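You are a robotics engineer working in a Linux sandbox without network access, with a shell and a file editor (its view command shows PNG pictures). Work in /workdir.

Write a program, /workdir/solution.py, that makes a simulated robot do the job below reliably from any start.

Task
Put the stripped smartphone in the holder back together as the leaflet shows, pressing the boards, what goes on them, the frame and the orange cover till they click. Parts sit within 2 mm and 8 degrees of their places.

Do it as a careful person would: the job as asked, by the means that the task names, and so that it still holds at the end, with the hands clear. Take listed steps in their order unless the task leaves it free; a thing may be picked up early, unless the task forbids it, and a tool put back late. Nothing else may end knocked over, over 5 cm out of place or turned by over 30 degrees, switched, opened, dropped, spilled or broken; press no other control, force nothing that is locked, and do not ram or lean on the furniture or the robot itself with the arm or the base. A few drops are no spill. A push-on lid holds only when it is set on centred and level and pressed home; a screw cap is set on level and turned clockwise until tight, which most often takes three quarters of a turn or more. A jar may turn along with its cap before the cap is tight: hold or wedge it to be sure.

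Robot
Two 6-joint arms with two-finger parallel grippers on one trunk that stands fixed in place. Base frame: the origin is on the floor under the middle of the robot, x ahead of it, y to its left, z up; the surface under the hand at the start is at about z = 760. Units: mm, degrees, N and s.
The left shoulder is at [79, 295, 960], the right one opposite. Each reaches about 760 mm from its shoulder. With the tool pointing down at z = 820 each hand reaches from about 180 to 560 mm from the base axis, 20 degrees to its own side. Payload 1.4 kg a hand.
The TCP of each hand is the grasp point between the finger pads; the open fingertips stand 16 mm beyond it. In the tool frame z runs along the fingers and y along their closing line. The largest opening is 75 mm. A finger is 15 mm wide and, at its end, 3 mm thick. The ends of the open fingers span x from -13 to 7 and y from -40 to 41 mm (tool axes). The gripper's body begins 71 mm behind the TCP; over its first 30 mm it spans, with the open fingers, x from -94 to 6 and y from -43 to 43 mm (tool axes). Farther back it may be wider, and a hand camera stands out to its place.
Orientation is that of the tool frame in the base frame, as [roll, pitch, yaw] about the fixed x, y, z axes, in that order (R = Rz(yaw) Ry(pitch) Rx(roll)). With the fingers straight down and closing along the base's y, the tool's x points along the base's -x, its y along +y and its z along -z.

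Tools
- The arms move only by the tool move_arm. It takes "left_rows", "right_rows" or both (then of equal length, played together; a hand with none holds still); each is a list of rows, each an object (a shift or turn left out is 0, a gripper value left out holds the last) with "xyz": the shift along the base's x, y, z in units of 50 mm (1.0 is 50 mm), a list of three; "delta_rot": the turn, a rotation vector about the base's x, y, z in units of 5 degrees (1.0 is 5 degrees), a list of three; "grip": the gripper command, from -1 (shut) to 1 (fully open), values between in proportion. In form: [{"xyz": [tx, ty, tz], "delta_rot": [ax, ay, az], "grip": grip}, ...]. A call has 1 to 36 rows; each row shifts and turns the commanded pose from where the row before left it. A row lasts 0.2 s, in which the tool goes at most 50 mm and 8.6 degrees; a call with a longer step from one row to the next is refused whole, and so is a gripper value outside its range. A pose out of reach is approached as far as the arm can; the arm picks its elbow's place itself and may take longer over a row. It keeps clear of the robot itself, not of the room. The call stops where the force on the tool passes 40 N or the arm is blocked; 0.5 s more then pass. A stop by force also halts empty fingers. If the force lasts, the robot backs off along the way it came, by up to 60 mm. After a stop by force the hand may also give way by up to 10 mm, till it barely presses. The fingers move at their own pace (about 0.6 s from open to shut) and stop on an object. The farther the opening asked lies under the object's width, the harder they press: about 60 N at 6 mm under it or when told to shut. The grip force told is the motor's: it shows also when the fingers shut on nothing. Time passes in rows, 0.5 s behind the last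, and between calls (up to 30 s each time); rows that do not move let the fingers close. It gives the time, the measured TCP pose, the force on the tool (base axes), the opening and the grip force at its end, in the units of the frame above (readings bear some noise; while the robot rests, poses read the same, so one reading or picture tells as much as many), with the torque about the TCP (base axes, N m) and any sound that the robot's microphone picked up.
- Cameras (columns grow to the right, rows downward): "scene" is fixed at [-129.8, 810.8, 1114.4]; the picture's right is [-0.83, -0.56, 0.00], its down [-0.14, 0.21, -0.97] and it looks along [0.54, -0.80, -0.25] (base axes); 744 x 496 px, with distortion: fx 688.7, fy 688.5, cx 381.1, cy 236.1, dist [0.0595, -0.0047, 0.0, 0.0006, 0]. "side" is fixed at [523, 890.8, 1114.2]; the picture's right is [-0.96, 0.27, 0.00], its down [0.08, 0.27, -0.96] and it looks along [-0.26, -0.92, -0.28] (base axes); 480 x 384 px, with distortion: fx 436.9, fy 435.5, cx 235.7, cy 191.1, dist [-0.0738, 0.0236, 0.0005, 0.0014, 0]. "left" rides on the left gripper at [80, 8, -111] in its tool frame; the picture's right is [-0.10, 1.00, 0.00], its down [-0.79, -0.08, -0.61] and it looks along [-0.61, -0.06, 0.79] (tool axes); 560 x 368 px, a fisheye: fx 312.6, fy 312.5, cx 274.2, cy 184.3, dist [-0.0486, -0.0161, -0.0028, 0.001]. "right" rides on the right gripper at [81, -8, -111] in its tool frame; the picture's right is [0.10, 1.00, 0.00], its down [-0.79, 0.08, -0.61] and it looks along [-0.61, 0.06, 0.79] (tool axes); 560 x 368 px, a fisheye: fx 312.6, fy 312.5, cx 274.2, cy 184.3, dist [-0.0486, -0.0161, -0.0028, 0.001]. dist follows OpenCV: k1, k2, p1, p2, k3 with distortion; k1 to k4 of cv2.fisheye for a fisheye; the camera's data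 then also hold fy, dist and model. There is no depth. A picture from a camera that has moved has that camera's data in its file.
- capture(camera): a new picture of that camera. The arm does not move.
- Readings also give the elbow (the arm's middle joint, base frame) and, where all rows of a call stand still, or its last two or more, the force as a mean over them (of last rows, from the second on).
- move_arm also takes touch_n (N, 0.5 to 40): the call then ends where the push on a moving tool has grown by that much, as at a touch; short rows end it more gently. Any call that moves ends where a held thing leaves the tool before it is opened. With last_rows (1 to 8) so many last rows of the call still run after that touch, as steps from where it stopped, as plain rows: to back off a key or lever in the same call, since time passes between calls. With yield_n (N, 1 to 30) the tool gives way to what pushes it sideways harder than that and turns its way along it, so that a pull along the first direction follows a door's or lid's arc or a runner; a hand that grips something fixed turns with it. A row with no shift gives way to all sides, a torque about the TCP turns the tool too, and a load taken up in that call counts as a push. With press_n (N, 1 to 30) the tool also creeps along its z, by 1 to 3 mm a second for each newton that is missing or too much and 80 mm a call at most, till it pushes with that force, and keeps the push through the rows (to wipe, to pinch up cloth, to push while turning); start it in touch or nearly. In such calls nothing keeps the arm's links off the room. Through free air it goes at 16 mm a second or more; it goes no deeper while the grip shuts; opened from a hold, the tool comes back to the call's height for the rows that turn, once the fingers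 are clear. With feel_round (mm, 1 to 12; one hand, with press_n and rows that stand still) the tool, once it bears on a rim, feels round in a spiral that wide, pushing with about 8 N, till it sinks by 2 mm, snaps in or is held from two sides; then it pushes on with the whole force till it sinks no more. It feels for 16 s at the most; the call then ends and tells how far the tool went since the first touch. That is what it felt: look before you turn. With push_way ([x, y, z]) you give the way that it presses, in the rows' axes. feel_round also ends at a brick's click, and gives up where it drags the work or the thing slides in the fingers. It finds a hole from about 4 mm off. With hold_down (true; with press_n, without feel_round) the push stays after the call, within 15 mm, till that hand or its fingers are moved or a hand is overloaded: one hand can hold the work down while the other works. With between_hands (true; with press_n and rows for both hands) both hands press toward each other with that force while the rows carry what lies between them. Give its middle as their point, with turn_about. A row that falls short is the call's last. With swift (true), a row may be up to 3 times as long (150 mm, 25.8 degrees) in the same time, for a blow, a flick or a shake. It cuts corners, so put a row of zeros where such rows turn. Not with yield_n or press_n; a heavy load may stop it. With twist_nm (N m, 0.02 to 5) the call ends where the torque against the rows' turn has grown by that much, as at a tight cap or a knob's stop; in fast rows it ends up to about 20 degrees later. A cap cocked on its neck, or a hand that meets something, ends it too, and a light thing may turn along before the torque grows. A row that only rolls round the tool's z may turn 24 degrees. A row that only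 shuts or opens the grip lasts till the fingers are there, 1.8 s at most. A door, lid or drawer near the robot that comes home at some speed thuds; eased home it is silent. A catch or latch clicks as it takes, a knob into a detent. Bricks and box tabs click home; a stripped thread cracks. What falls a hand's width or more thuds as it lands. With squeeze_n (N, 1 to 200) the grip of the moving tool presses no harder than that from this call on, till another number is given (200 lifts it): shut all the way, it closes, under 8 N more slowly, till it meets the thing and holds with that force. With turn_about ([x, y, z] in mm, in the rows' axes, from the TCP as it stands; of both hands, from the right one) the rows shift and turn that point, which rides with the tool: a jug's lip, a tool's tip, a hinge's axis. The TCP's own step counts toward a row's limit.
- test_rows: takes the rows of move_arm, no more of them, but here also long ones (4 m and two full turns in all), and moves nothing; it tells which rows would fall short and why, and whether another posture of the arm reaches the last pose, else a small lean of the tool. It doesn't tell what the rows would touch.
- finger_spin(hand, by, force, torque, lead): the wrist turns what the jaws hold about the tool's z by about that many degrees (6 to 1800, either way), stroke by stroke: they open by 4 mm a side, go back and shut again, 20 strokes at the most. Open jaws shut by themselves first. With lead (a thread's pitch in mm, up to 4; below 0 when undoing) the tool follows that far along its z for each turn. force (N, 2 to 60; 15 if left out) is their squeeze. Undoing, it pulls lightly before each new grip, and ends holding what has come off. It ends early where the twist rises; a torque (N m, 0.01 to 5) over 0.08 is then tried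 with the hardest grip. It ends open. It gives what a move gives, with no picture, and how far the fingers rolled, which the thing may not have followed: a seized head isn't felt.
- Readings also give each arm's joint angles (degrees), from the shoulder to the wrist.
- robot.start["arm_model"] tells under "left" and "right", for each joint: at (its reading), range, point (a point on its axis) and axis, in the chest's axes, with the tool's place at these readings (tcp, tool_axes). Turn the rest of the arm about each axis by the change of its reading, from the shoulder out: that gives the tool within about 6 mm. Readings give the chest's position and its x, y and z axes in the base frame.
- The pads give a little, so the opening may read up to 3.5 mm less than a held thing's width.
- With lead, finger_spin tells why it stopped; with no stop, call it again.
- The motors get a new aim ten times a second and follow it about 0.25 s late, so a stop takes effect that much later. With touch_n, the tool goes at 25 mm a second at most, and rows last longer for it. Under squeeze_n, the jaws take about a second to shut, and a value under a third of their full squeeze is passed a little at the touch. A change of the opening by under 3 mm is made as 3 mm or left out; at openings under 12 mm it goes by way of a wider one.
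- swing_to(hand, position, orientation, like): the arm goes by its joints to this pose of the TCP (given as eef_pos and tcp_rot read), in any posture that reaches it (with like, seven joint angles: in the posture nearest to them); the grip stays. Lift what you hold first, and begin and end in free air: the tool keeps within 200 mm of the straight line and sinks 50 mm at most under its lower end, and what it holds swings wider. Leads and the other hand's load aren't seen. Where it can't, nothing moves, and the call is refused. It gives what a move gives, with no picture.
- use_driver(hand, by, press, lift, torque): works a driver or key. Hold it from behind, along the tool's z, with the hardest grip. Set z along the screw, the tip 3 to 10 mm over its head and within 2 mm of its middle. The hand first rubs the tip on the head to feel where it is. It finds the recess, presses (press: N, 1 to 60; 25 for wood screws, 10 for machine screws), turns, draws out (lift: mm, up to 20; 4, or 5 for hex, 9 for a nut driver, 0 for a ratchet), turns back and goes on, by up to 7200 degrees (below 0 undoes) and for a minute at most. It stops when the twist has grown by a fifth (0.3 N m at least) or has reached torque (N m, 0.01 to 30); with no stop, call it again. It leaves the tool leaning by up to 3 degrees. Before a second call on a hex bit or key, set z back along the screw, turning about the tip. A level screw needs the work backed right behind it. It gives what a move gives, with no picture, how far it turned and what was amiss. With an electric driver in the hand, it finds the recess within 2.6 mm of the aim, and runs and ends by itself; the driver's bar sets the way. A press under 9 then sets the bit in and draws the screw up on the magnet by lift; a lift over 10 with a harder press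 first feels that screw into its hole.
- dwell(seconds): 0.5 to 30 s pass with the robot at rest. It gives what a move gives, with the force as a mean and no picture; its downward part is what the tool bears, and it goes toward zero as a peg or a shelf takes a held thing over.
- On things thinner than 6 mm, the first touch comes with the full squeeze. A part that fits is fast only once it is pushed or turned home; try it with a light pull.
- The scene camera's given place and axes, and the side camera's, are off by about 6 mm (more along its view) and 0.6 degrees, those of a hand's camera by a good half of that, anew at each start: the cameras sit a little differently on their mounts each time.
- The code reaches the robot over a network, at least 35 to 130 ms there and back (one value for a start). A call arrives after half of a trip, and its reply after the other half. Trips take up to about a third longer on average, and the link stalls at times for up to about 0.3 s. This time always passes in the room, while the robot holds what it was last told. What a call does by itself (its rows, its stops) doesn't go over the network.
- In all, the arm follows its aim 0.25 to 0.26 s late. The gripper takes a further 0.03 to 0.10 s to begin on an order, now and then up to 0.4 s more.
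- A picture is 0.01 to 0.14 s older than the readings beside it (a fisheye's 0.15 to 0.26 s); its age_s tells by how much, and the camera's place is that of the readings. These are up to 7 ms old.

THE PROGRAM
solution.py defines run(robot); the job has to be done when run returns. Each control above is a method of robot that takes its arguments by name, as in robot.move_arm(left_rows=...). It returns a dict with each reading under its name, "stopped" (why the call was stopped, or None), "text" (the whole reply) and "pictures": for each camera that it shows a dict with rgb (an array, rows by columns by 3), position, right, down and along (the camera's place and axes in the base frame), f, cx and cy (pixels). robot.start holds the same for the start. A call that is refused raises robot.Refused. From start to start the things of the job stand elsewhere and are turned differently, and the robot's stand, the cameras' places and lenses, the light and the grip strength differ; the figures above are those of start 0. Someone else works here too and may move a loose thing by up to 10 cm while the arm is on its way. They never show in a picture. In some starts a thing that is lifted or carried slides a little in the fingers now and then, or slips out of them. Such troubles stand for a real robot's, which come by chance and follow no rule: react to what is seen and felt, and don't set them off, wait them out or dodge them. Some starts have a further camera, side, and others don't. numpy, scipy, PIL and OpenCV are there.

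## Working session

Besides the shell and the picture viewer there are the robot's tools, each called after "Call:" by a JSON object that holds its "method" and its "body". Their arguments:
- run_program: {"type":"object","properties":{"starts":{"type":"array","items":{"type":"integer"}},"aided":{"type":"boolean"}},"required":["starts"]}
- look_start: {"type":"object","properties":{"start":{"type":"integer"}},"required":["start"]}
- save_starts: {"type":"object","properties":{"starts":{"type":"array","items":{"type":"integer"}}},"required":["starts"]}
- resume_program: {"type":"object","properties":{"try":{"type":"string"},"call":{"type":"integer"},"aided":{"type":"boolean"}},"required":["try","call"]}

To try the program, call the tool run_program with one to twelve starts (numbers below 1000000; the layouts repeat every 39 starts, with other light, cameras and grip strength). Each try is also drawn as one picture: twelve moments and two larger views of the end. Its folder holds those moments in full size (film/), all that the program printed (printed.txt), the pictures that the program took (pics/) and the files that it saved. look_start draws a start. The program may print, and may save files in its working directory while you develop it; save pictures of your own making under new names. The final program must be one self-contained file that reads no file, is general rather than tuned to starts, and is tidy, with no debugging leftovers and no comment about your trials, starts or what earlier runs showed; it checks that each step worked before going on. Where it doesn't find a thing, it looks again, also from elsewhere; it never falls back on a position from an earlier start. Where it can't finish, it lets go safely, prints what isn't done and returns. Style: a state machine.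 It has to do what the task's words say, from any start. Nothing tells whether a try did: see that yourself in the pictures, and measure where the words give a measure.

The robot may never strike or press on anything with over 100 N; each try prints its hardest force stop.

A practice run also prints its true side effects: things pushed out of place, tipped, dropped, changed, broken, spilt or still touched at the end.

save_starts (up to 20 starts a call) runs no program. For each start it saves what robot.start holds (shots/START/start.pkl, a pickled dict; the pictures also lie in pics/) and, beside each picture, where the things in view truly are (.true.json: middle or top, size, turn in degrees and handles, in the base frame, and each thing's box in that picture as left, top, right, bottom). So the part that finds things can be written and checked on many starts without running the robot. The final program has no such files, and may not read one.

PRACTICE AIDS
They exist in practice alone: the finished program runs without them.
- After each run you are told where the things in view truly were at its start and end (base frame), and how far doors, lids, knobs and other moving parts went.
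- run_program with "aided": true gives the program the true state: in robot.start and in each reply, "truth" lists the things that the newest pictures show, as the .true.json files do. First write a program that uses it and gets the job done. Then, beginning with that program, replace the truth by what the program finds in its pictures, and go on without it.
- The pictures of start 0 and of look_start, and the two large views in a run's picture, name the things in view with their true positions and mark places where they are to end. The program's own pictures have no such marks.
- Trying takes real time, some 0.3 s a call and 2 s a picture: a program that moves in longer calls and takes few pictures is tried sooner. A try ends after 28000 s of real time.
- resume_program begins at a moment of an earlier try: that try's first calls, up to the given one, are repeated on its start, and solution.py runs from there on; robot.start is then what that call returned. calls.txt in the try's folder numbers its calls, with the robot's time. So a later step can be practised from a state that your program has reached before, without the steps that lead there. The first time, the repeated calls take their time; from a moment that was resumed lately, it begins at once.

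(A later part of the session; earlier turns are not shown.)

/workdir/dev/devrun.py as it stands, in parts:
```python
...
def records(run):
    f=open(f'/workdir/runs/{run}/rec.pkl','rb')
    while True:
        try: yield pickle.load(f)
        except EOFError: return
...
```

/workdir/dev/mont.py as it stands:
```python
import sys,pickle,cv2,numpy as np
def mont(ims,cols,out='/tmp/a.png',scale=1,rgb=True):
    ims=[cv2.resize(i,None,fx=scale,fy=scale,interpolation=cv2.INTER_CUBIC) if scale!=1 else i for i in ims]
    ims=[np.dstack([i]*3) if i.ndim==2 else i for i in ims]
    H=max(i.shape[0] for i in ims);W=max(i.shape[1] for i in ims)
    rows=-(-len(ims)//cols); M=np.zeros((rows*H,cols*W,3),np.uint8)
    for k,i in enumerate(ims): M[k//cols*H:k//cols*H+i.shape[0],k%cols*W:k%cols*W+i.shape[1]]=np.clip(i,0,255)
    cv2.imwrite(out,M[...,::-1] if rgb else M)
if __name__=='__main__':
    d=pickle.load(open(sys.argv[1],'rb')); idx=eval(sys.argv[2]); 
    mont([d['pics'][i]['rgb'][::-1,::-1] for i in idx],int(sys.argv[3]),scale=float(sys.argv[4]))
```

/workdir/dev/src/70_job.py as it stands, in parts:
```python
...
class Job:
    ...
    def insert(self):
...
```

```bash
cd /workdir; for s in 4 1 5 17 23 9 27 28 13 8 25; do echo "#### $s"; dev/lg 024_start$s PICK | grep -B12 "^ depth" | egrep "at grasp|shut|held|depth|BAY 4" | sed 's/ model.* n / n /; s/corner None//' | cut -c1-100; done | head -120
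```

```text
#### 4
 at grasp True 2 [-0.02 0.78 0.09 0.03 0.52 -0.61] [56.04 24.31 122.9 32.3 90.64 -37.64]
 shut -0.7
 held share 0.71 like 0.37 [0. -1.74 0.05 0.33 0.01 0.04]
 held share 0.72 like 0.38 [0. 0.04 -0. 0.43 0.03 0.09]
 BAY 4N mid [0.91 -0.79 -2.23 -0.22 -0.04 0.09]  tips z 0.3 n 56
 depth [-2.08 -2.26 -2.38] ray [-0.08 -0.56 -0.83] lean 0 axis 0 bearing -90
#### 1
 at grasp True 5 [-0.78 -0.28 0.23 -0.3 -0.12 0.14] [45.99 55.84 66.55 55.5 89.83 -68.61]
 shut -1.0
 held share 0.76 like 0.43 [-0. 1.61 0.05 -0.64 -0.01 0.03]
 held share 0.43 like 0.22 [0. 0.12 -0. -0.43 -0.01 0.03]
 BAY 4N mid [1.18 1.13 -2.49 0.28 0.03 0.09]  tips z -0.11 n 64
 depth [1.5 -2.52 -2.63] ray [0.06 0.58 -0.81] lean 0 axis 0 bearing 90
 at grasp True 7 [0.8 0.03 0.07 0.04 -0.09 0.15] [24.51 59.11 65.11 21.07 68.9 -30.64]
 shut -1.15
 held share 0.57 like 0.43 [1.52 -0. 0.2 -0. -0.41 0. ]
 held share 0.57 like 0.46 [-0. 0. -0.01 -0.04 -0.55 0.03]
 BAY 4N mid [-0.01 -1.38 -1.06 0.09 -0.27 -0.07]  tips z 1.01 n 180
 depth [-0.46 -1.1 -1.15] ray [0.93 -0.06 -0.36] lean 38 axis 1 bearing 0
#### 5
 at grasp True 3 [-0.8 -0.13 0.39 0.15 -0.17 -0.01] [43.25 63.68 53.06 32.08 84.45 -4.81]
 shut -1.15
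 held share 0.83 like 0.50 [3.25 0.24 0.29 -0.15 0.53 -0. ]
 held share 0.85 like 0.47 [-0.01 0.1 0.02 -0.08 -0.35 0. ]
 BAY 4N mid [-1.39 -1.23 -2.03 -0.17 0.3 -0.05]  tips z 0.54 n 153
 depth [-1.61 -2.07 -2.12] ray [0.86 0.07 -0.51] lean 30 axis 1 bearing 0
#### 17
 at grasp True 2 [0.58 0.14 0. -0.28 0.36 -0.05] [34.81 12.37 139.94 24.17 92.28 32.72]
 shut -1.1
 held share 0.64 like 0.16 [-0. 0.58 -0.02 0.26 0.03 0.08]
 held share 0.89 like 0.38 [-0. 0.07 0.02 0.23 0.01 0.03]
 BAY 4N mid [-2.25 1.55 -1.35 0.18 0.08 -0.17]  tips z 1.44 n 60
 depth [-1.32 -1.38 -1.49] ray [-0.07 -0.54 -0.84] lean 0 axis 0 bearing -90
#### 23
 at grasp True 2 [0.09 0.35 0.36 0.41 -0.11 0.22] [15.6 22.98 122.7 34.41 107.9 103.74]
 shut -1.2
 held share 0.30 like 0.46 [0. 1.19 0.07 -0.82 -0. 0.01]
 held share 0.51 like 0.30 [-0. 1.62 0.1 -0.22 -0.02 0.03]
 BAY 4N mid [-1.5 3.49 -0.96 0.48 0.05 0.5 ]  tips z 1.17 n 56
 depth [-0.83 -1.02 -1.04] ray [-0.06 0.79 -0.61] lean 20 axis 0 bearing 90
 at grasp True 4 [0.71 -0.98 0.13 -0.13 -0.04 -0.27] [14.25 44.33 86.03 46.45 78.99 -104.02]
 shut -1.3
 held share 0.63 like 0.27 [-0.39 0.04 -0.02 0.02 0.53 -0.12]
 held share 0.59 like 0.46 [-0.02 -0.01 0.01 0.05 -0.01 -0.08]
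 BAY 4N mid [-1.67 -0.9 -0.65 -0.05 -0.12 0.04]  tips z 1.77 n 231
 depth [-0.5 -0.66 -0.71] ray [0.65 0.06 -0.76] lean 10 axis 1 bearing 0
#### 9
 at grasp True 2 [-0.04 0.02 0.29 0.04 -0.13 0.59] [49.26 34.93 105.52 39.39 87.7 -103.73]
 shut -1.3
 held share 0.85 like 0.46 [0.14 0.21 0.03 -0.3 0.07 -0.05]
 held share 0.73 like 0.24 [-0.07 -0.03 0.02 -0.09 -0.06 0.02]
 BAY 4N mid [-1.3 0.48 -1.88 -0.07 0.34 0.1 ]  tips z 0.45 n 72
 depth [-1.77 -1.91 -1.97] ray [0.04 0.54 -0.84] lean 0 axis 0 bearing 90
 at grasp True 3 [0.17 0.13 -0.1 0.05 0.26 0. ] [2.4 23.23 127.48 30.01 88.39 1.48]
 shut -1.45
 held share 0.74 like 0.02 [0.06 -0.61 -0.04 -0.24 0.03 -0. ]
 held share 0.79 like 0.12 [-0.01 0.07 0.02 0.36 -0.02 -0. ]
 BAY 4N mid [2.28 -1.16 -0.03 -0.13 -0.79 -0.13]  tips z 2.77 n 192
 depth [-0.05 -0.11 -0.3 ] ray [0.06 0.53 -0.84] lean 0 axis 0 bearing 90
#### 27
 at grasp True 2 [-1.15 -0.86 -0.23 -0.06 -0.11 -0.02] [48.46 35.96 100.32 36.22 96.99 47.03]
 shut -1.2
 held share 0.87 like 0.40 [0.82 -0.09 0.04 -0.03 1.62 -0.02]
 held share 0.83 like 0.39 [-0.11 -0.03 -0. 0.05 0.87 -0.22]
 BAY 4N mid [1.96 0.49 -1.71 -0.46 -0.36 0.12]  tips z 0.23 n 149
 depth [-1.82 -1.81 -1.95] ray [0.69 -0.04 -0.72] lean 10 axis 1 bearing 0
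#### 28
 at grasp True 2 [-0.06 -0.21 -0.36 0.15 0.02 -0.23] [-2.32 6.7 148.42 25.88 90.18 -54.52]
 shut -1.1
 held share 0.64 like 0.15 [0.73 -0.08 0.01 0.02 1.08 0.09]
 held share 0.66 like 0.15 [0.03 -0.05 -0.01 -0.02 0.88 0.1 ]
 BAY 4N mid [-1.43 0.14 0.22 0.17 -0.18 -0.03]  tips z 2.84 n 133
 depth [0.26 0.19 0.14] ray [0.56 -0.07 -0.82] lean 0 axis 1 bearing 0
 at grasp True 4 [-0.04 0.14 0.42 0.05 -0.11 -0.19] [22.36 23.22 125.47 31.79 89.63 -64.38]
 shut -1.2
 held share 0.65 like 0.47 [0.72 -0.1 0.04 0.02 -0.83 0.05]
 held share 0.73 like 0.22 [-0.03 -0.04 0.04 0. 1.06 -0.02]
 BAY 4N mid [1.97 -1.84 -0.72 -0.27 -0.66 -0.18]  tips z 2.26 n 263
 depth [-0.2 -0.82 -1.02] ray [0.54 -0.07 -0.84] lean 0 axis 1 bearing 0
#### 13
 at grasp True 8 [-0.06 0.88 -0.57 -0.05 0.17 -0.14] [5.01 54.83 68.79 37.73 90.65 2.01]
 shut -1.0
 held share 0.88 like 0.91 [-0.13 -0.82 0.07 -0.99 -0.03 0.17]
 held share 0.80 like 0.66 [-0.02 0.03 -0.02 -0.32 -0.09 0.16]
 BAY 4N mid [-0.37 -2.44 -0.93 -0.06 -0.24 -0.3 ]  tips z 2.16 n 107
 depth [-0.91 -0.96 -1.04] ray [-0.05 -0.75 -0.66] lean 20 axis 0 bearing -90
#### 8
 at grasp True 2 [-1.04 -0.75 0.09 -0.02 -0.14 -0.17] [29.88 32.21 107.71 22.08 97.43 25.1 ]
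 shut -1.2
 held share 0.84 like 0.55 [1.27 -0.13 0.15 0.34 -0.67 -0.28]
 held share 0.85 like 0.62 [0.1 0.01 0.07 0.24 -0.88 -0.19]
 BAY 4N mid [1. 0.48 -1.24 -0.15 -0.06 -0.02]  tips z 0.53 n 85
 depth [-0.99 -1.27 -1.36] ray [0.75 -0.04 -0.66] lean 20 axis 1 bearing 0
#### 25
 at grasp True 1 [0.64 0.34 -0.13 -0.12 0.12 0.13] [33.72 23.01 122.78 15.8 103.2 28.66]
 shut -1.15
 held share 0.98 like 0.88 [1.5 -0. 0.08 0.2 -1.51 -0.29]
 held share 0.86 like 0.93 [-0.15 -0.04 0. 0.08 0.02 -0.07]
 BAY 4N mid [-2.17 1.29 -1.6 0.43 0.46 0.03]  tips z 0.12 n 88
 depth [2.73 -1.71 -1.79] ray [0.76 -0.05 -0.65] lean 20 axis 1 bearing 0
 at grasp True 3 [0.51 -0.99 -0.29 -0.12 0.06 -0.02] [61.56 61.52 54.65 44.11 82.33 -31.8 ]
 shut -1.0
 held share 0.35 like 0.52 [0.4 -0.24 0.04 0.07 0.11 -0. ]
 held share 0.38 like 0.71 [-0.44 0.08 -0.01 -0.04 0.11 -0.01]
 BAY 4N mid [-3.31 4.47 -0.43 0.88 0.9 0.14]  tips z 2.08 n 207
 depth [5.62 -0.58 -0.79] ray [0.76 -0.05 -0.65] lean 20 axis 1 bearing 0
```

```bash
cd /workdir/dev; cat > /tmp/s.py <<'E'
import sys,glob;sys.path.insert(0,'/workdir/dev')
import devrun,numpy as np
np.set_printoptions(precision=2,suppress=True,linewidth=200)
for d in sorted(glob.glob('/workdir/runs/024_start*')):
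    run=d.split('/')[-1];prev=None
    for n,(name,kw,r) in enumerate(devrun.records(run)):
        if name!='move_arm' or 'refused' in r: continue
        a='left' if 'left_rows' in kw else 'right'
        if kw[a+'_rows'][0].get('grip')==-1 and kw.get('squeeze_n')==45:
            print(run,n,np.array(r[a+'_eef_pos'])-prev[a+'_eef_pos'],np.array(r[a+'_force'])-prev[a+'_force'],r[a+'_width'],r[a+'_grasp_force'])
        prev=r
E
python3 /tmp/s.py
```

```text
024_start1 55 [-0.8  0.4 -0.3] [-0.6  0.1 -0.3] 6.9 50.0
024_start1 170 [-0.1 -0.3  0. ] [-2.3  0.1  0.2] 5.8 50.2
024_start10 48 [ 0.4  0.1 -0.1] [3.  0.1 1. ] 5.8 48.8
024_start10 80 [ 0.5 -0.3  0. ] [ 0.3 -0.2 -0.3] 13.0 39.8
024_start10 130 [0.4 1.3 0.4] [-0.3  0.   0.5] 8.6 42.6
024_start10 167 [ 0.  -0.1  0.1] [-0.6 -1.6  0.1] 8.6 41.2
024_start13 41 [0.2 1.2 0.1] [-8.2  5.1 -0.4] 5.8 53.1
024_start13 96 [0.1 0.  0.2] [ 1.  -0.4  0.5] 10.9 41.4
024_start17 47 [ 1.3 -0.9  0.2] [ 1.9 -0.3  0.3] 6.8 47.6
024_start17 183 [0.7 0.3 0.2] [-0.5  1.   1.1] 5.8 51.5
024_start23 46 [-0.1  0.3  0.1] [ 1.1 -0.4 -0.1] 6.7 50.3
024_start23 218 [0.6 0.5 0.3] [0.5 0.8 0.5] 7.8 45.3
024_start25 38 [-0.2  0.   0. ] [-1.8  0.5  0.5] 48.9 41.5
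024_start25 74 [-0.3  0.3 -0.5] [ 0.7 -0.6 -0.9] 12.9 41.5
024_start25 195 [0.3 0.2 0. ] [-1.4  2.8 -0.3] 9.0 41.2
024_start27 44 [ 0.1  0.1 -0.1] [-2.3  0.6  0.5] 48.9 43.1
024_start27 139 [ 0.2  0.  -0.1] [-0.6  0.6 -0.1] 13.9 43.8
024_start27 266 [0.2 0.  0. ] [ 0.8 -0.1  0.5] 12.8 39.7
024_start27 286 [-0.2 -0.6  0.1] [ 0.4 -1.7  0. ] 12.8 39.3
024_start28 41 [-0.6 -0.6  0.3] [-1.1  0.5  0.8] 48.8 44.0
024_start28 122 [ 0.3 -0.4  0.1] [-0.4  0.4  0.9] 8.9 41.3
024_start28 251 [-0.3  0.   0.1] [ 0.1 -1.6  2.2] 10.7 39.8
024_start4 45 [ 0.8 -0.3  0. ] [ 1.8 -3.2  0.4] 7.2 44.7
024_start4 197 [0.  0.2 0. ] [ 0.   0.  -0.1] 7.8 41.9
024_start4 230 [ 0.1 -0.2  0.1] [ 0.4 -1.6 -0.8] 7.8 42.3
024_start5 49 [-0.5  0.4 -0.2] [-1.7  2.   1.9] 8.0 45.4
024_start5 87 [-0.2  0.3  0.2] [-0.5  0.3 -1.7] 8.0 45.9
024_start5 143 [-0.8 -0.5 -1.4] [1.8 1.7 0.9] 8.7 42.4
024_start8 36 [-0.3 -0.2  0.2] [ 2.  -1.   0.4] 49.0 41.7
024_start8 75 [-0.1  0.9 -0.2] [-1.5  1.3  0.4] 13.9 36.2
024_start8 191 [-2.3  0.4  0.1] [4.4 1.9 0.6] 0.0 45.9
024_start8 252 [ 0.5 -0.3  2. ] [-4.9 -2.   1.7] 10.8 41.4
024_start9 33 [0.2 0.1 0. ] [-1.9 -1.4 -0.5] 8.0 41.9
024_start9 62 [ 0.2 -0.3 -0.1] [ 1.  -0.1  0.4] 7.8 44.4
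024_start9 179 [0.4 0.  0.1] [-0.5 -0.4  1.7] 8.4 42.1
```

```bash
cd /workdir; for s in 17 23 9 5; do echo "#### $s"; dev/lg 024_start$s PICK | egrep "INSERT|depth|WAY|cornered|level|reverse|offset|CHK|RUB|slid|TROUB|check" | sed 's/ model.* n / n /; s/corner None//; s/point.* n / n /; s/ray.*lean/lean/' | cut -c1-120; done
```

```text
#### 17
== INSERT headphone module t 69.7
 depth [-1.32 -1.38 -1.49] lean 0 axis 0 bearing -90
 WAY [1. 1.]
 cornered mid [0.97 0.32 1.76 -5.65 7.08 0.12] corner [0.88 0.27 0.64] tips z 1.74 n 86
 level mid [1.1 0.36 0.56 -0.75 0.98 0.02]  tips z 1.7 n 89
 reverse mid [-0.4 -4.34 0.24 -1.46 1.19 0.29]  tips z 1.29 n 91
 WAY [1. -1.]
 cornered mid [1.1 -0.3 1.35 5.91 7.21 -0.25] corner [1. -0.26 0.19] tips z 1.59 n 109
 level mid [1.27 -0.38 0.28 1.14 0.17 -0.18]  tips z 1.67 n 112
 reverse mid [-0.37 0.76 0.34 1.4 0.54 -0.11]  tips z 1.72 n 114
 WAY [-1. 1.]
 cornered mid [-0.4 0.56 1.59 -5.61 -7.77 0.05] corner [-0.32 0.5 0.43] tips z 1.39 n 130
 level mid [-0.52 0.72 0.66 -0.85 -0.57 0.19]  tips z 1.74 n 133
 reverse mid [1.19 -0.42 0.72 -1.16 -0.94 0.12]  tips z 1.73 n 135
 offset mid [-0.17 0.66 0.56 0.18 0.21 0.16]  tips z 1.85 n 142
 CHK dropped 0.81 0.86 [-0.35 0.6 0.05 1.03 -1.67 0.44] n [147, 149]
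== INSERT earpiece t 222.1
 cornered [1. 1.] [2.69 -0.24 -1.15] yaw -0.2
 cornered [1. -1.] [2.51 -0.11 -1.33] yaw 0.2
 cornered [-1. 1.] [-1.07 -1.61 0.08] yaw 0.6
 cornered [-1. -1.] [-0.24 0.37 0.51] yaw -0.4
 check share 0.71 like 0.69 [-0.88 -0.19 0.35 -5.81 3.12 -1.59]
#### 23
== INSERT headphone module t 67.9
 depth [-0.83 -1.02 -1.04] lean 20 axis 0 bearing 90
 WAY [-1. -1.]
 cornered mid [-0.4 1.58 2.08 6.13 -7.23 0. ] corner [-0.33 1.64 0.9 ] tips z 2.08 n 84
 level mid [-0.32 1.89 1.11 0.84 -0.53 -0.05]  tips z 2.21 n 87
 reverse mid [1.2 3.15 1.57 0.88 -0.64 0.06]  tips z 2.66 n 89
 WAY [-1. 1.]
 cornered mid [-0.89 2.53 1.31 -4.88 -7.53 0.51] corner [-0.87 2.45 0.25] tips z 2.01 n 109
 level mid [-0.66 2.66 1.05 -0.93 -0.9 -0.11]  tips z 2.19 n 112
 reverse mid [1.06 1.89 1.01 -1.19 -1.39 -0.12]  tips z 2.12 n 114
 WAY [1. -1.]
 cornered mid [1.42 -0.68 0.48 5.64 7.79 -0.27] corner [1.31 -0.64 -0.68] tips z 0.92 n 153
 level mid [1.28 -1.52 0.73 1.14 0.7 -0.12]  tips z 1.97 n 156
 reverse mid [-0.01 -0.5 0.69 1.48 1.04 -0.06]  tips z 1.9 n 158
 offset mid [2.77 1.23 1.82 0.28 -0.17 -0.14]  tips z 3.13 n 166
 CHK dropped 0.65 0.68 [-0.16 2.42 1.23 10.09 0.22 -1.41] n [171, 173]
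 RUB [0. -1.] [[-2.3, -2.6, -0.7], [-2.3, -3.3, -0.3], [-2.5, -3.7, -0.6], [-2.1, -9.2, -0.5]] seen [-1.36 -6.73 -0.29] 
 CHK rubbed 0.91 0.84 [0.23 0.55 -0.01 -0.84 0.23 0.07] n [191, 193]
== INSERT selfie camera t 274.6
 depth [-0.5 -0.66 -0.71] lean 10 axis 1 bearing 0
 WAY [-1. -1.]
 cornered mid [-0.6 -0.39 1.53 7.5 -7.33 0.13] corner [-0.52 -0.32 0.36] tips z 2.12 n 256
 level mid [-0.55 -0.34 0.5 1.02 0.01 0.04]  tips z 2.2 n 259
 reverse mid [1.26 0.77 0.62 1.18 -0.41 0.04]  tips z 2.28 n 261
 WAY [-1. 1.]
 cornered mid [-0.47 0.38 1.57 -7.23 -7.65 0.27] corner [-0.41 0.28 0.39] tips z 2.2 n 294
 level mid [-0.16 0.53 0.51 -1.01 -0.83 -0.07]  tips z 2.19 n 297
 reverse mid [0.85 -0.37 0.64 -1.15 -1.13 0.09]  tips z 2.29 n 299
 WAY [1. -1.]
 cornered mid [1.27 0.23 1.08 7.95 7.22 -0.11] corner [1.18 0.31 -0.12] tips z 2.24 n 319
 level mid [1.44 0.18 0.35 1.03 0.95 0.29]  tips z 2.08 n 322
 reverse mid [-0.02 6.39 -0.1 1.64 0.87 1.03]  tips z 1.55 n 324
 offset mid [1.89 1.46 2.04 0.34 -0.3 0.09]  tips z 3.75 n 337
 CHK dropped 0.76 0.61 [1.03 1.28 2.62 -0.68 0.65 0.58] n [342, 344]
 RUB [-1. -1.] [[-15.6, -13.6, -7.4]] seen [-12.86 -11.59 -6.6 ]  n 355
 CHK rubbed 0.78 0.72 [-0.12 0.05 0.31 1.1 -1.87 -1.44] n [359, 361]
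#### 9
== INSERT selfie camera t 112.0
 depth [-1.77 -1.91 -1.97] lean 0 axis 0 bearing 90
 WAY [1. 1.]
 cornered mid [1.23 0.55 2.53 -8.2 7.43 -0. ] corner [1.15 0.46 1.3 ] tips z 1.47 n 90
 level mid [1.1 0.63 1.31 -1.17 0.63 -0.35]  tips z 1.74 n 93
 reverse mid [-0.95 -0.53 1.4 -1.56 0.91 -0.11]  tips z 1.81 n 95
 WAY [1. -1.]
 cornered mid [1.21 -0.77 3.24 7.56 7.22 0.09] corner [1.15 -0.69 2.07] tips z 1.94 n 114
 level mid [1.03 -0.56 2.13 1.02 0.28 0.08]  tips z 2.28 n 117
 reverse mid [-0.79 0.49 1.68 1.32 0.65 -0.17]  tips z 1.76 n 119
 WAY [-1. 1.]
 cornered mid [1.14 -2.16 2.53 -8.41 -7.47 0.25] corner [1.2 -2.28 1.28] tips z 1.46 n 139
 level mid [-0.97 0.21 1.46 -1.01 0. 0.15]  tips z 1.75 n 142
 reverse mid [0.74 -0.37 1.47 -1.12 -0.37 0.14]  tips z 1.72 n 144
 offset mid [0.78 0.08 2.06 -0.44 -0.37 0.14]  tips z 2.24 n 150
 CHK dropped 0.80 0.58 [0.18 0.29 0.39 1.15 0.11 0.31] n [155, 157]
== INSERT vibration motor t 245.8
 depth [-0.05 -0.11 -0.3 ] lean 0 axis 0 bearing 90
 WAY [-1. 1.]
 cornered mid [-0.67 0.38 0.78 -7.36 -7.24 0.03] corner [-0.59 0.29 -0.47] tips z 1.92 n 215
 level mid [-0.88 0.72 -0.02 -0.83 -0.43 -0.08]  tips z 2.59 n 218
 reverse mid [0.7 0.09 0.14 -1.1 -0.78 -0.04]  tips z 2.69 n 220
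 WAY [-1. -1.]
 cornered mid [-0.75 0.3 0.72 7.72 -7.24 -0.32] corner [-0.7 0.41 -0.56] tips z 1.78 n 238
 level mid [-0.94 0.09 0. 0.78 -1.22 0.22]  tips z 2.65 n 241
 reverse mid [0.99 1.18 0.09 1.29 -1.66 0.24]  tips z 2.62 n 243
 offset mid [1.37 -0.99 2.14 -0.09 -0.81 0.01]  tips z 4.83 n 256
 CHK dropped 0.95 0.69 [-0.59 0.05 0.18 -2.31 0.42 -0. ] n [261, 263]
#### 5
== INSERT selfie camera t 72.8
TROUBLE the left arm doesn't reach that far None
== INSERT selfie camera t 119.8
 cornered [-1. 1.] [0.62 -0.03 -0.82] yaw 0.7
 check share 0.81 like 0.52 [-0.23 0.05 0.54 -0.07 -3.33 -5.59]
== INSERT vibration motor t 198.7
 depth [-1.61 -2.07 -2.12] lean 30 axis 1 bearing 0
 WAY [-1. 1.]
 cornered mid [-0.17 1.16 2.67 -8.21 -7.48 0.2 ] corner [-0.1 1.04 1.33] tips z 2.42 n 176
 level mid [-0.41 0.93 1.81 -0.46 -1.05 -0.38]  tips z 2.53 n 179
 reverse mid [13.17 -28.08 3.18 -3.64 -2.91 -3.7 ]  tips z 3.52 n 181
 WAY [-1. -1.]
 cornered mid [-0.04 2.41 2.85 8.01 -7.61 -0.15] corner [0.03 2.52 1.51] tips z 2.53 n 202
 level mid [-0.37 -0.09 1.56 0.65 0.5 -0.18]  tips z 2.25 n 205
 reverse mid [12.87 20.82 2.05 4.2 -2.86 1.24]  tips z 2.27 n 207
 WAY [1. -1.]
 slid 0 [0.62 7.62] [7.62 -2.26]
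 offset mid [2.91 -1.4 2.04 0.31 -0.57 -0.02]  tips z 2.76 n 230
 CHK dropped 0.74 0.57 [0.89 -1.16 1.75 -19.65 -4.56 0.08] n [235, 237]
 RUB [-1. 1.] [[-17.6, 4.8, -7.8]] seen [-16.14 3.33 -5.97]  n 243
 CHK rubbed 0.82 0.62 [1.28 0.3 -0.2 0.47 -2.8 0.01] n [247, 249]
```

```bash
cd /workdir; for s in 27 28 13 8 25; do echo "#### $s"; dev/lg 024_start$s "INSERT [smwl][ihao][^g]" | egrep "INSERT|depth|WAY|cornered|level|reverse|offset|CHK|RUB|slid|TROUB|check|pressed" | sed 's/ model.* n / n /; s/corner None//; s/point.* n / n /; s/ray.*lean/lean/' | cut -c1-120; done
```

```text
#### 27
== INSERT sim reader t 181.3
 depth [-1.82 -1.81 -1.95] lean 10 axis 1 bearing 0
 WAY [-1. -1.]
 slid 0 [1.18 7.88] [7.88 -3.21]
 WAY [-1. 1.]
 slid 1 [0.48 1.12 1.98 6.95] [-2.57 6.95]
 WAY [1. 1.]
 cornered mid [-2.29 -0.8 1.8 -4.78 6.39 0.14] corner [-2.39 -0.84 0.45] tips z 1.54 n 197
 level mid [-2. 0.31 1.26 -0.58 0.61 -0.06]  tips z 1.5 n 200
 reverse mid [-5.11 -1.57 1.21 -1.31 1.02 0.03]  tips z 1.34 n 202
 offset mid [-0.15 0.17 1.87 -0.27 0.45 0.14]  tips z 2.15 n 210
 CHK dropped 0.95 0.75 [0.07 -0.33 1.58 0.5 0.42 -0.1 ] n [215, 217]
 RUB [-0. 1.] [[-0.5, 3.4, -1.1], [-0.8, 4.0, -1.0], [-0.9, 4.7, -0.8], [-2.4, 11.7, -1.0]] seen [-2.28 7.25 0.36]  n 23
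 pressed [1. -0.6 23.5] False [-5.69 8.49 -1.93]
 pressed [1. 1.5 27.7] False [-8.06 9.08 -7.98]
 CHK rubbed 0.88 0.81 [-0.1 -0. 1.53 0.34 0.21 -18.8 ] n [236, 238]
 RUB [0. 0.] [[-0.9, -0.3, -0.4], [-0.7, 0.2, -0.5], [-0.7, 0.2, -0.6], [-0.7, 0.2, -0.6]] seen [-0.57 0.57 -0.39]  n 24
 pressed [-0.1 -0.6 21.9] False [-5.58 1.8 -0.37]
 pressed [1.9 -1.6 28.5] False [-7.8 3.91 -7. ]
 CHK rubbed 0.88 0.81 [-0.21 0.06 1.52 0.11 0.28 -19.49] n [255, 257]
== INSERT shield can t 335.9
TROUBLE the left arm doesn't reach that far None
== INSERT shield can t 363.5
 cornered [-1. 1.] [-0.9 -0.58 -0.46] yaw 0.3
 level [0.64 -0.23 0.13 -1.14 -0.27 0.22]
 pressed [-0.3 0.6 22. ] True [-1.81 0.32 -5.61]
#### 28
== INSERT wide camera t 159.7
 depth [0.26 0.19 0.14] lean 0 axis 1 bearing 0
 WAY [1. 1.]
 cornered mid [0.62 -0.89 1.77 -7.73 8.34 0. ] corner [0.52 -0.98 0.38] tips z 3.46 n 151
 level mid [1.47 -0.08 1.35 -1.02 0.34 0.3 ]  tips z 4.13 n 154
 reverse mid [-0.3 -1.35 1.43 -1.42 0.87 0.35]  tips z 4.23 n 156
 WAY [1. -1.]
 cornered mid [1.09 -0.39 1.56 7.32 7. -0.16] corner [1. -0.33 0.32] tips z 3.41 n 175
 level mid [1.69 -1.27 1.21 1.28 -0.22 -0.22]  tips z 3.91 n 178
 reverse mid [-0.28 0.15 1.34 1.56 0.31 -0.44]  tips z 4.08 n 180
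 WAY [-1. 1.]
 cornered mid [0.66 -0.66 1.9 -8.09 -7.53 0.36] corner [0.72 -0.78 0.55] tips z 2.65 n 199
 level mid [-0.19 0.13 1.3 -1.34 -0.14 0.39]  tips z 3.99 n 202
 reverse mid [1.76 -1.38 1.42 -1.69 -0.58 0.4 ]  tips z 4.0 n 204
 offset mid [0.02 -0.38 1.38 -0.41 -0.07 0.26]  tips z 4.17 n 209
 CHK dropped 0.67 0.76 [-0.5 -0.4 2.51 -1.51 0.1 -1.98] n [214, 216]
 RUB [1. 1.] [[1.3, 1.8, -0.6], [1.8, 2.4, -0.7], [3.0, 3.3, -0.9], [4.8, 4.7, -0.9]] seen [2.23 1.93 -0.24]  n 225
 pressed [0. -0.1 22.1] True [-1.1 3.58 3.43]
 CHK rubbed 0.74 0.73 [-0.27 -0.4 1.32 -2.16 4.62 -0.96] n [230, 232]
== INSERT main camera t 303.5
 depth [-0.2 -0.82 -1.02] lean 0 axis 1 bearing 0
 WAY [1. 1.]
 cornered mid [0.24 -0.3 1.42 -6.09 6.49 -0.24] corner [0.19 -0.39 0.12] tips z 2.63 n 290
 level mid [1.05 0.36 0.9 -0.71 0.62 -0.16]  tips z 3.32 n 293
 reverse mid [-0.78 -1.1 0.96 -1.02 0.97 0.24]  tips z 3.38 n 295
 WAY [-1. 1.]
 cornered mid [0.13 -0.52 1.75 -6.14 -6.17 0.23] corner [0.17 -0.62 0.47] tips z 2.61 n 325
 level mid [-0.51 0.37 1.09 -0.86 -0.36 0.19]  tips z 3.35 n 328
 reverse mid [1.3 -1.11 1.08 -1.25 -0.79 0.31]  tips z 3.23 n 330
 WAY [-1. -1.]
 cornered mid [0.08 -0.28 1.62 6.07 -5.96 -0.18] corner [0.12 -0.19 0.37] tips z 2.43 n 349
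 level mid [-0.67 -0.98 1.14 0.8 -0.83 -0.02]  tips z 3.26 n 352
 reverse mid [1.23 0.61 1.2 1.3 -1.12 -0.39]  tips z 3.22 n 354
 offset mid [-0.51 -0.4 1.17 0.36 -0.42 -0.08]  tips z 3.33 n 360
 CHK dropped 0.82 0.74 [-0.7 -0.36 1.44 -0.53 0.61 -0.15] n [365, 367]
 RUB [1. 1.] [[1.7, 2.1, -0.5], [2.2, 2.8, -0.7], [2.7, 3.4, -0.8], [5.2, 5.1, -0.6]] seen [3.48 3.03 0.47]  n 379
 pressed [-0.6 -0.6 20.2] True [-1.23 3.26 3.71]
 CHK rubbed 0.90 0.77 [0.19 -0.39 0.21 -1.95 0.52 -2.05] n [384, 386]
#### 13
== INSERT loudspeaker t 128.2
 depth [-0.91 -0.96 -1.04] lean 20 axis 0 bearing -90
 WAY [-1. 1.]
 cornered mid [-0.96 -0.06 1.26 -3.25 -5.75 0.3 ] corner [-0.95 -0.12 0.15] tips z 2.51 n 130
 level mid [-1.66 0.16 1.12 -0.61 -0.08 0.17]  tips z 3.25 n 133
 reverse mid [0.32 -1.39 1.26 -1.02 -0.55 -0.26]  tips z 3.31 n 135
 WAY [-1. -1.]
 cornered mid [-0.45 -0.72 1.59 3.44 -6.06 0.01] corner [-0.39 -0.69 0.42] tips z 2.99 n 153
 level mid [-1.42 -1.15 1.1 0.66 -0.73 0.32]  tips z 3.19 n 156
 reverse mid [0.16 0.44 1.3 1.09 -1.11 0.18]  tips z 3.36 n 158
 WAY [1. 1.]
 cornered mid [-0.38 -0.52 2.03 -3.41 6.75 -0.13] corner [-0.43 -0.58 0.79] tips z 3.04 n 179
 level mid [0.48 -0.19 1.12 -0.76 -0.06 -0.17]  tips z 3.18 n 182
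 reverse mid [-0.84 -1.36 1.2 -1.17 0.33 -0.09]  tips z 3.2 n 184
 offset mid [0.41 -0.66 1.24 0.13 0.11 0.18]  tips z 3.28 n 193
 CHK dropped 0.75 0.92 [0.46 -0.07 1.89 0.43 -0.58 -0.15] n [198, 200]
 RUB [-1. 0.] [[-3.5, 0.8, -0.9], [-5.6, -0.9, -1.1]] seen [-2.94 1.63 -0.64]  n 210
 pressed [-1. -0.5 20.5] True [-4.68 1.06 2.2 ]
 CHK rubbed 0.78 0.89 [-0.08 -0.46 -0.9 0.38 0.15 -1.11] n [215, 217]
#### 8
== INSERT sim reader t 112.5
 depth [-0.99 -1.27 -1.36] lean 20 axis 1 bearing 0
 WAY [-1. -1.]
 cornered mid [0.44 -0.71 1.73 4.44 -5.91 -0.46] corner [0.44 -0.61 0.47] tips z 1.81 n 108
 level mid [-0.37 -1.12 1.25 1.16 -0.69 -0.03]  tips z 1.93 n 111
 reverse mid [1.93 5.82 0.69 2.31 -1.11 1.01]  tips z 1.17 n 113
 WAY [-1. 1.]
 slid 1 [-0.7 14.24] [-0.69 14.24]
 offset mid [0.43 -0.17 1.49 -0.5 0.12 -0.17]  tips z 1.85 n 130
 CHK dropped 0.88 0.73 [-0.48 -0.01 1.56 0.36 0.79 -0.4 ] n [135, 137]
 RUB [1. 0.] [[0.4, 1.5, -0.5], [7.0, 0.9, 1.3]] seen [4.74 -0.57 0.92]  n 148
 pressed [2.7 -0.4 20.3] False [-1.85 3.45 -4. ]
 CHK rubbed 0.92 0.76 [-0.12 -0.58 0.29 -0.18 0.32 0.4 ] n [154, 157]
TROUBLE the left hand met something stopped in row 3 (left hand): the force on the tool passed its limit at 40 N (the re
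== INSERT main camera t 343.8
 cornered [-1. 1.] [-0.2 -0.35 -1.28] yaw 0.5
 level [-0.48 0.51 -0.47 -0.51 -0.7 -0.22]
 pressed [-2.9 0.1 21.4] True [-2.77 1.92 -8.52]
#### 25
== INSERT shield can t 107.6
 depth [2.73 -1.71 -1.79] lean 20 axis 1 bearing 0
 WAY [-1. 1.]
 cornered mid [1.04 -2.89 -0.31 -5.63 -4.71 -0.17] corner [1.12 -2.93 -1.62] tips z 0.54 n 111
 level mid [0.64 -2.54 -0.89 -1.1 0.12 -0.19]  tips z 1.08 n 114
 reverse mid [25.26 -22.05 1.2 -4.86 -5.2 0.33]  tips z 2.13 n 116
 WAY [-1. -1.]
 slid 1 [1.09 1.72 2.54 28.4 ] [3.74 28.4 ]
 WAY [1. 1.]
 slid 0 [-0.77 10.13] [10.13 -0.39]
 offset mid [3.33 -0.61 -0.69 -0.29 -0.12 0.06]  tips z 1.3 n 149
 CHK dropped 0.83 0.84 [0.2 -1.09 1.54 -0.29 -1.21 0.43] n [154, 156]
 RUB [-0. 1.] [[0.1, 2.8, -1.8], [-0.5, 4.5, -1.7], [-0.3, 5.1, -2.0]] seen [-0.48 0.15 -0.05]  n 167
 pressed [0.4 0. 19.9] True [-5.46 3.31 -3.86]
 CHK rubbed 0.80 0.88 [0.27 -0.25 0.36 -1.07 -1.02 0. ] n [172, 174]
== INSERT wide camera t 251.9
 depth [5.62 -0.58 -0.79] lean 20 axis 1 bearing 0
 WAY [-1. 1.]
 cornered mid [-0. -1.25 -0.21 -7.64 -7.71 0.01] corner [0.09 -1.34 -1.54] tips z 2.96 n 228
 level mid [-7.97 7.76 -2.67 0.64 1.91 0.39]  tips z 2.44 n 231
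 reverse mid [-5.77 -5.99 -2.48 -1.57 1.06 -0.42]  tips z 2.42 n 233
 WAY [-1. -1.]
 slid 1 [-0.27 1.84 2.58 8.61] [0.25 8.61]
 WAY [1. 1.]
 cornered mid [4.37 -1.27 -1.54 -7.6 7.14 0.28] corner [4.26 -1.33 -2.82] tips z 2.97 n 264
 level mid [5.55 -0.17 -1.62 -1. 0.65 -0.04]  tips z 3.2 n 267
 reverse mid [3.91 -1.62 -1.55 -1.37 0.91 -0.14]  tips z 3.24 n 269
 offset mid [1.69 0.07 -1.65 -0.16 0.4 0.08]  tips z 3.32 n 282
 CHK dropped 0.64 0.71 [-3.01 0.5 2.38 -0.14 0.32 1.21] n [287, 289]
 RUB [1. -1.] [[3.4, -0.5, -0.4], [9.8, -4.5, 0.7]] seen [10.08 -3.32 0.85]  n 299
 pressed [3.2 -1.7 18.6] False [0.7 1.52 -1.64]
 CHK rubbed 0.48 0.73 [-0.41 0.11 2.33 1.63 -1.68 9.63] n [305, 307]
 RUB [1. -0.] [[2.8, 3.4, -2.1], [7.9, 5.2, -1.9]] seen [7.94 4.22 -1.3 ]  n 317
 pressed [2.2 -1.2 19.5] False [0.06 9.22 -7.35]
 CHK rubbed 0.36 0.52 [0.44 -0.03 2.33 -5.42 -5.26 1.72] n [323, 325]
```

```bash
cd /workdir; dev/lg 024_start25 "INSERT logic" 14 | cut -c1-150; cat dev/over.py | head -40; python3 - <<'E'
import sys;sys.path.insert(0,'/workdir/dev')
import devrun
for n,(name,kw,r) in enumerate(devrun.records('024_start25')):
    if r.get('heard'): print(n,r['t'],r['heard'])
E
```

```text
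== INSERT logic board t 63.3
 q [28.87 62.04 46.59 69.38 92.17 115.31]
 held share 0.53 like 0.52 [0.02 -0.12 0.27 -1.19 -0.44 -0.06]
 landed 6 [-0.26 0.16 3.7 ] -> [1.57 0.61 -0.09] yaw 0.2
 dragged 0 [-1.17 -0.28 4.13]
 dragged 1 [3.35]
 cornered [-1. 1.] [0.4 0.13 -0.11] yaw 0.2
 level [-0.35 0.11 0.6 -0.47 -0.44 -0.01]
 pressed [0.3 0.2 21.7] True [-4.31 0.55 -6.57]
 opened 2.8
== CHECK logic board t 92.9
== PLAN shield can t 92.9
 hold ('left', 1, 0, 2) -1.3 (0, 0) False
== PICK shield can t 92.9
"""over.py RUN partprefix [indices] [-p]: overlays of fitted part edges on the kept views"""
from pre import *
from mont import mont
def draw(v,part,p,k=5,half=None,plain=False,label=None):
    c=v.pixels(apply(p,part.middle));half=half or int(max(30,part.radius*2.6))
    M=np.array([[k,0,k*(half-c[0])],[0,k,k*(half-c[1])]],float)
    im=cv2.warpAffine(v.rgb,M,(int(2*half*k),)*2,flags=cv2.INTER_CUBIC);im=np.clip(im*1.3,0,255).astype(np.uint8)
    if not plain:
        E=part.edges_from(apply(inverse(p),v.camera[:3,3]));px=v.pixels(apply(p,E[:,:3]));ok=v.shows(px)
        sight=unit(apply(inverse(p),v.camera[:3,3])-E[:,:3]);ok&=((sight*E[:,12:15]).sum(1)>.03)|((sight*E[:,15:18]).sum(1)>.03)
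        for u in px[ok]@M[:,:2].T+M[:,2]: cv2.circle(im,tuple(int(round(x)) for x in u),1,(0,255,0),-1)
    for ax,col in((np.array([0,part.half[1]+4,part.height]),(255,0,255)),):
        u=v.pixels(apply(p,ax))@M[:,:2].T+M[:,2];cv2.circle(im,tuple(int(x) for x in u),3,col,-1)
    im=im[::-1,::-1].copy();cv2.putText(im,str(label or v.n),(3,14),0,.5,(255,255,0),1)
    return im
if __name__=='__main__':
    plain='-p' in sys.argv;A=[a for a in sys.argv if a!='-p'];ims=[]
    for run in A[1].split(','):
        part=[p for p in make_parts() if p.name.startswith(A[2])][0]
        V=[v for v in loadviews(run) if v.tag[1]==part.name and hasattr(v,'part')]
        idx=eval(A[3]) if len(A)>3 else range(len(V))
        ims+=[draw(V[i],part,V[i].part,5 if part.radius<20 else 2.5 if part.radius<50 else 1.5,plain=plain) for i in idx if i<len(V)]
    mont(ims,max(1,1800//ims[0].shape[1]))
64 87.9 snap
169 213.3 snap
```

```bash
cd /workdir; cat dev/fv.py; grep -o "n [0-9]*$\|n \[.*\]" runs/024_start25/log.txt | tr '\n' ' '
```

```text
"""fv.py RUN n1-n2 ... [-k scale] [-o]: full views (kept) by call number with optional overlay of .part"""
from over import *
A=sys.argv[1:];ov='-o' in A;A=[a for a in A if a!='-o'];k=1.6
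if '-k' in A: i=A.index('-k');k=float(A[i+1]);del A[i:i+2]
ims=[];PT={p.name:p for p in make_parts()}
for a in A:
    if 'start' in a: V=loadviews(a);continue
    lo,hi=(list(map(int,a.split('-')))*2)[:2]
    for v in V:
        if lo<=v.n<=hi:
            im=cv2.resize(np.clip(v.rgb*1.25,0,255).astype(np.uint8),None,fx=k,fy=k,interpolation=cv2.INTER_CUBIC)
            if ov and hasattr(v,'part'):
                part=PT[v.tag[1]];E=part.edges_from(apply(inverse(v.part),v.eye));px=v.pixels(apply(v.part,E[:,:3]))
                for u in (px[v.shows(px)]+.5)*k-.5: cv2.circle(im,tuple(int(round(x)) for x in u),1,(0,255,0),-1)
            im=im[int(20*k):int(300*k),int(100*k):int(460*k)][::-1,::-1].copy();cv2.putText(im,str(v.n),(3,18),0,.6,(255,255,0),2);ims.append(im)
mont(ims,max(1,int(1800/360/k)))
n 86 n 88 n 90 n 111 n 114 n 116 n 149 n [154, 156] n [-0.48  0.15 -0.05] point [-6.   0.  15.9] n 167 n [172, 174] n 20 n 205 n 207 n 209 n 228 n 231 n 233 n 264 n 267 n 269 n 282 n [287, 289] n [10.08 -3.32  0.85] point [-6.   0.  15.9] n 299 n [305, 307] n [ 7.94  4.22 -1.3 ] point [-6.   0.  15.9] n 317 n [323, 325] 
```

```bash
cd /workdir/dev; python3 fv.py 024_start25 86 111 116 154 174 205 228 231 287 -k 1.6
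```

```text
(no output)
```

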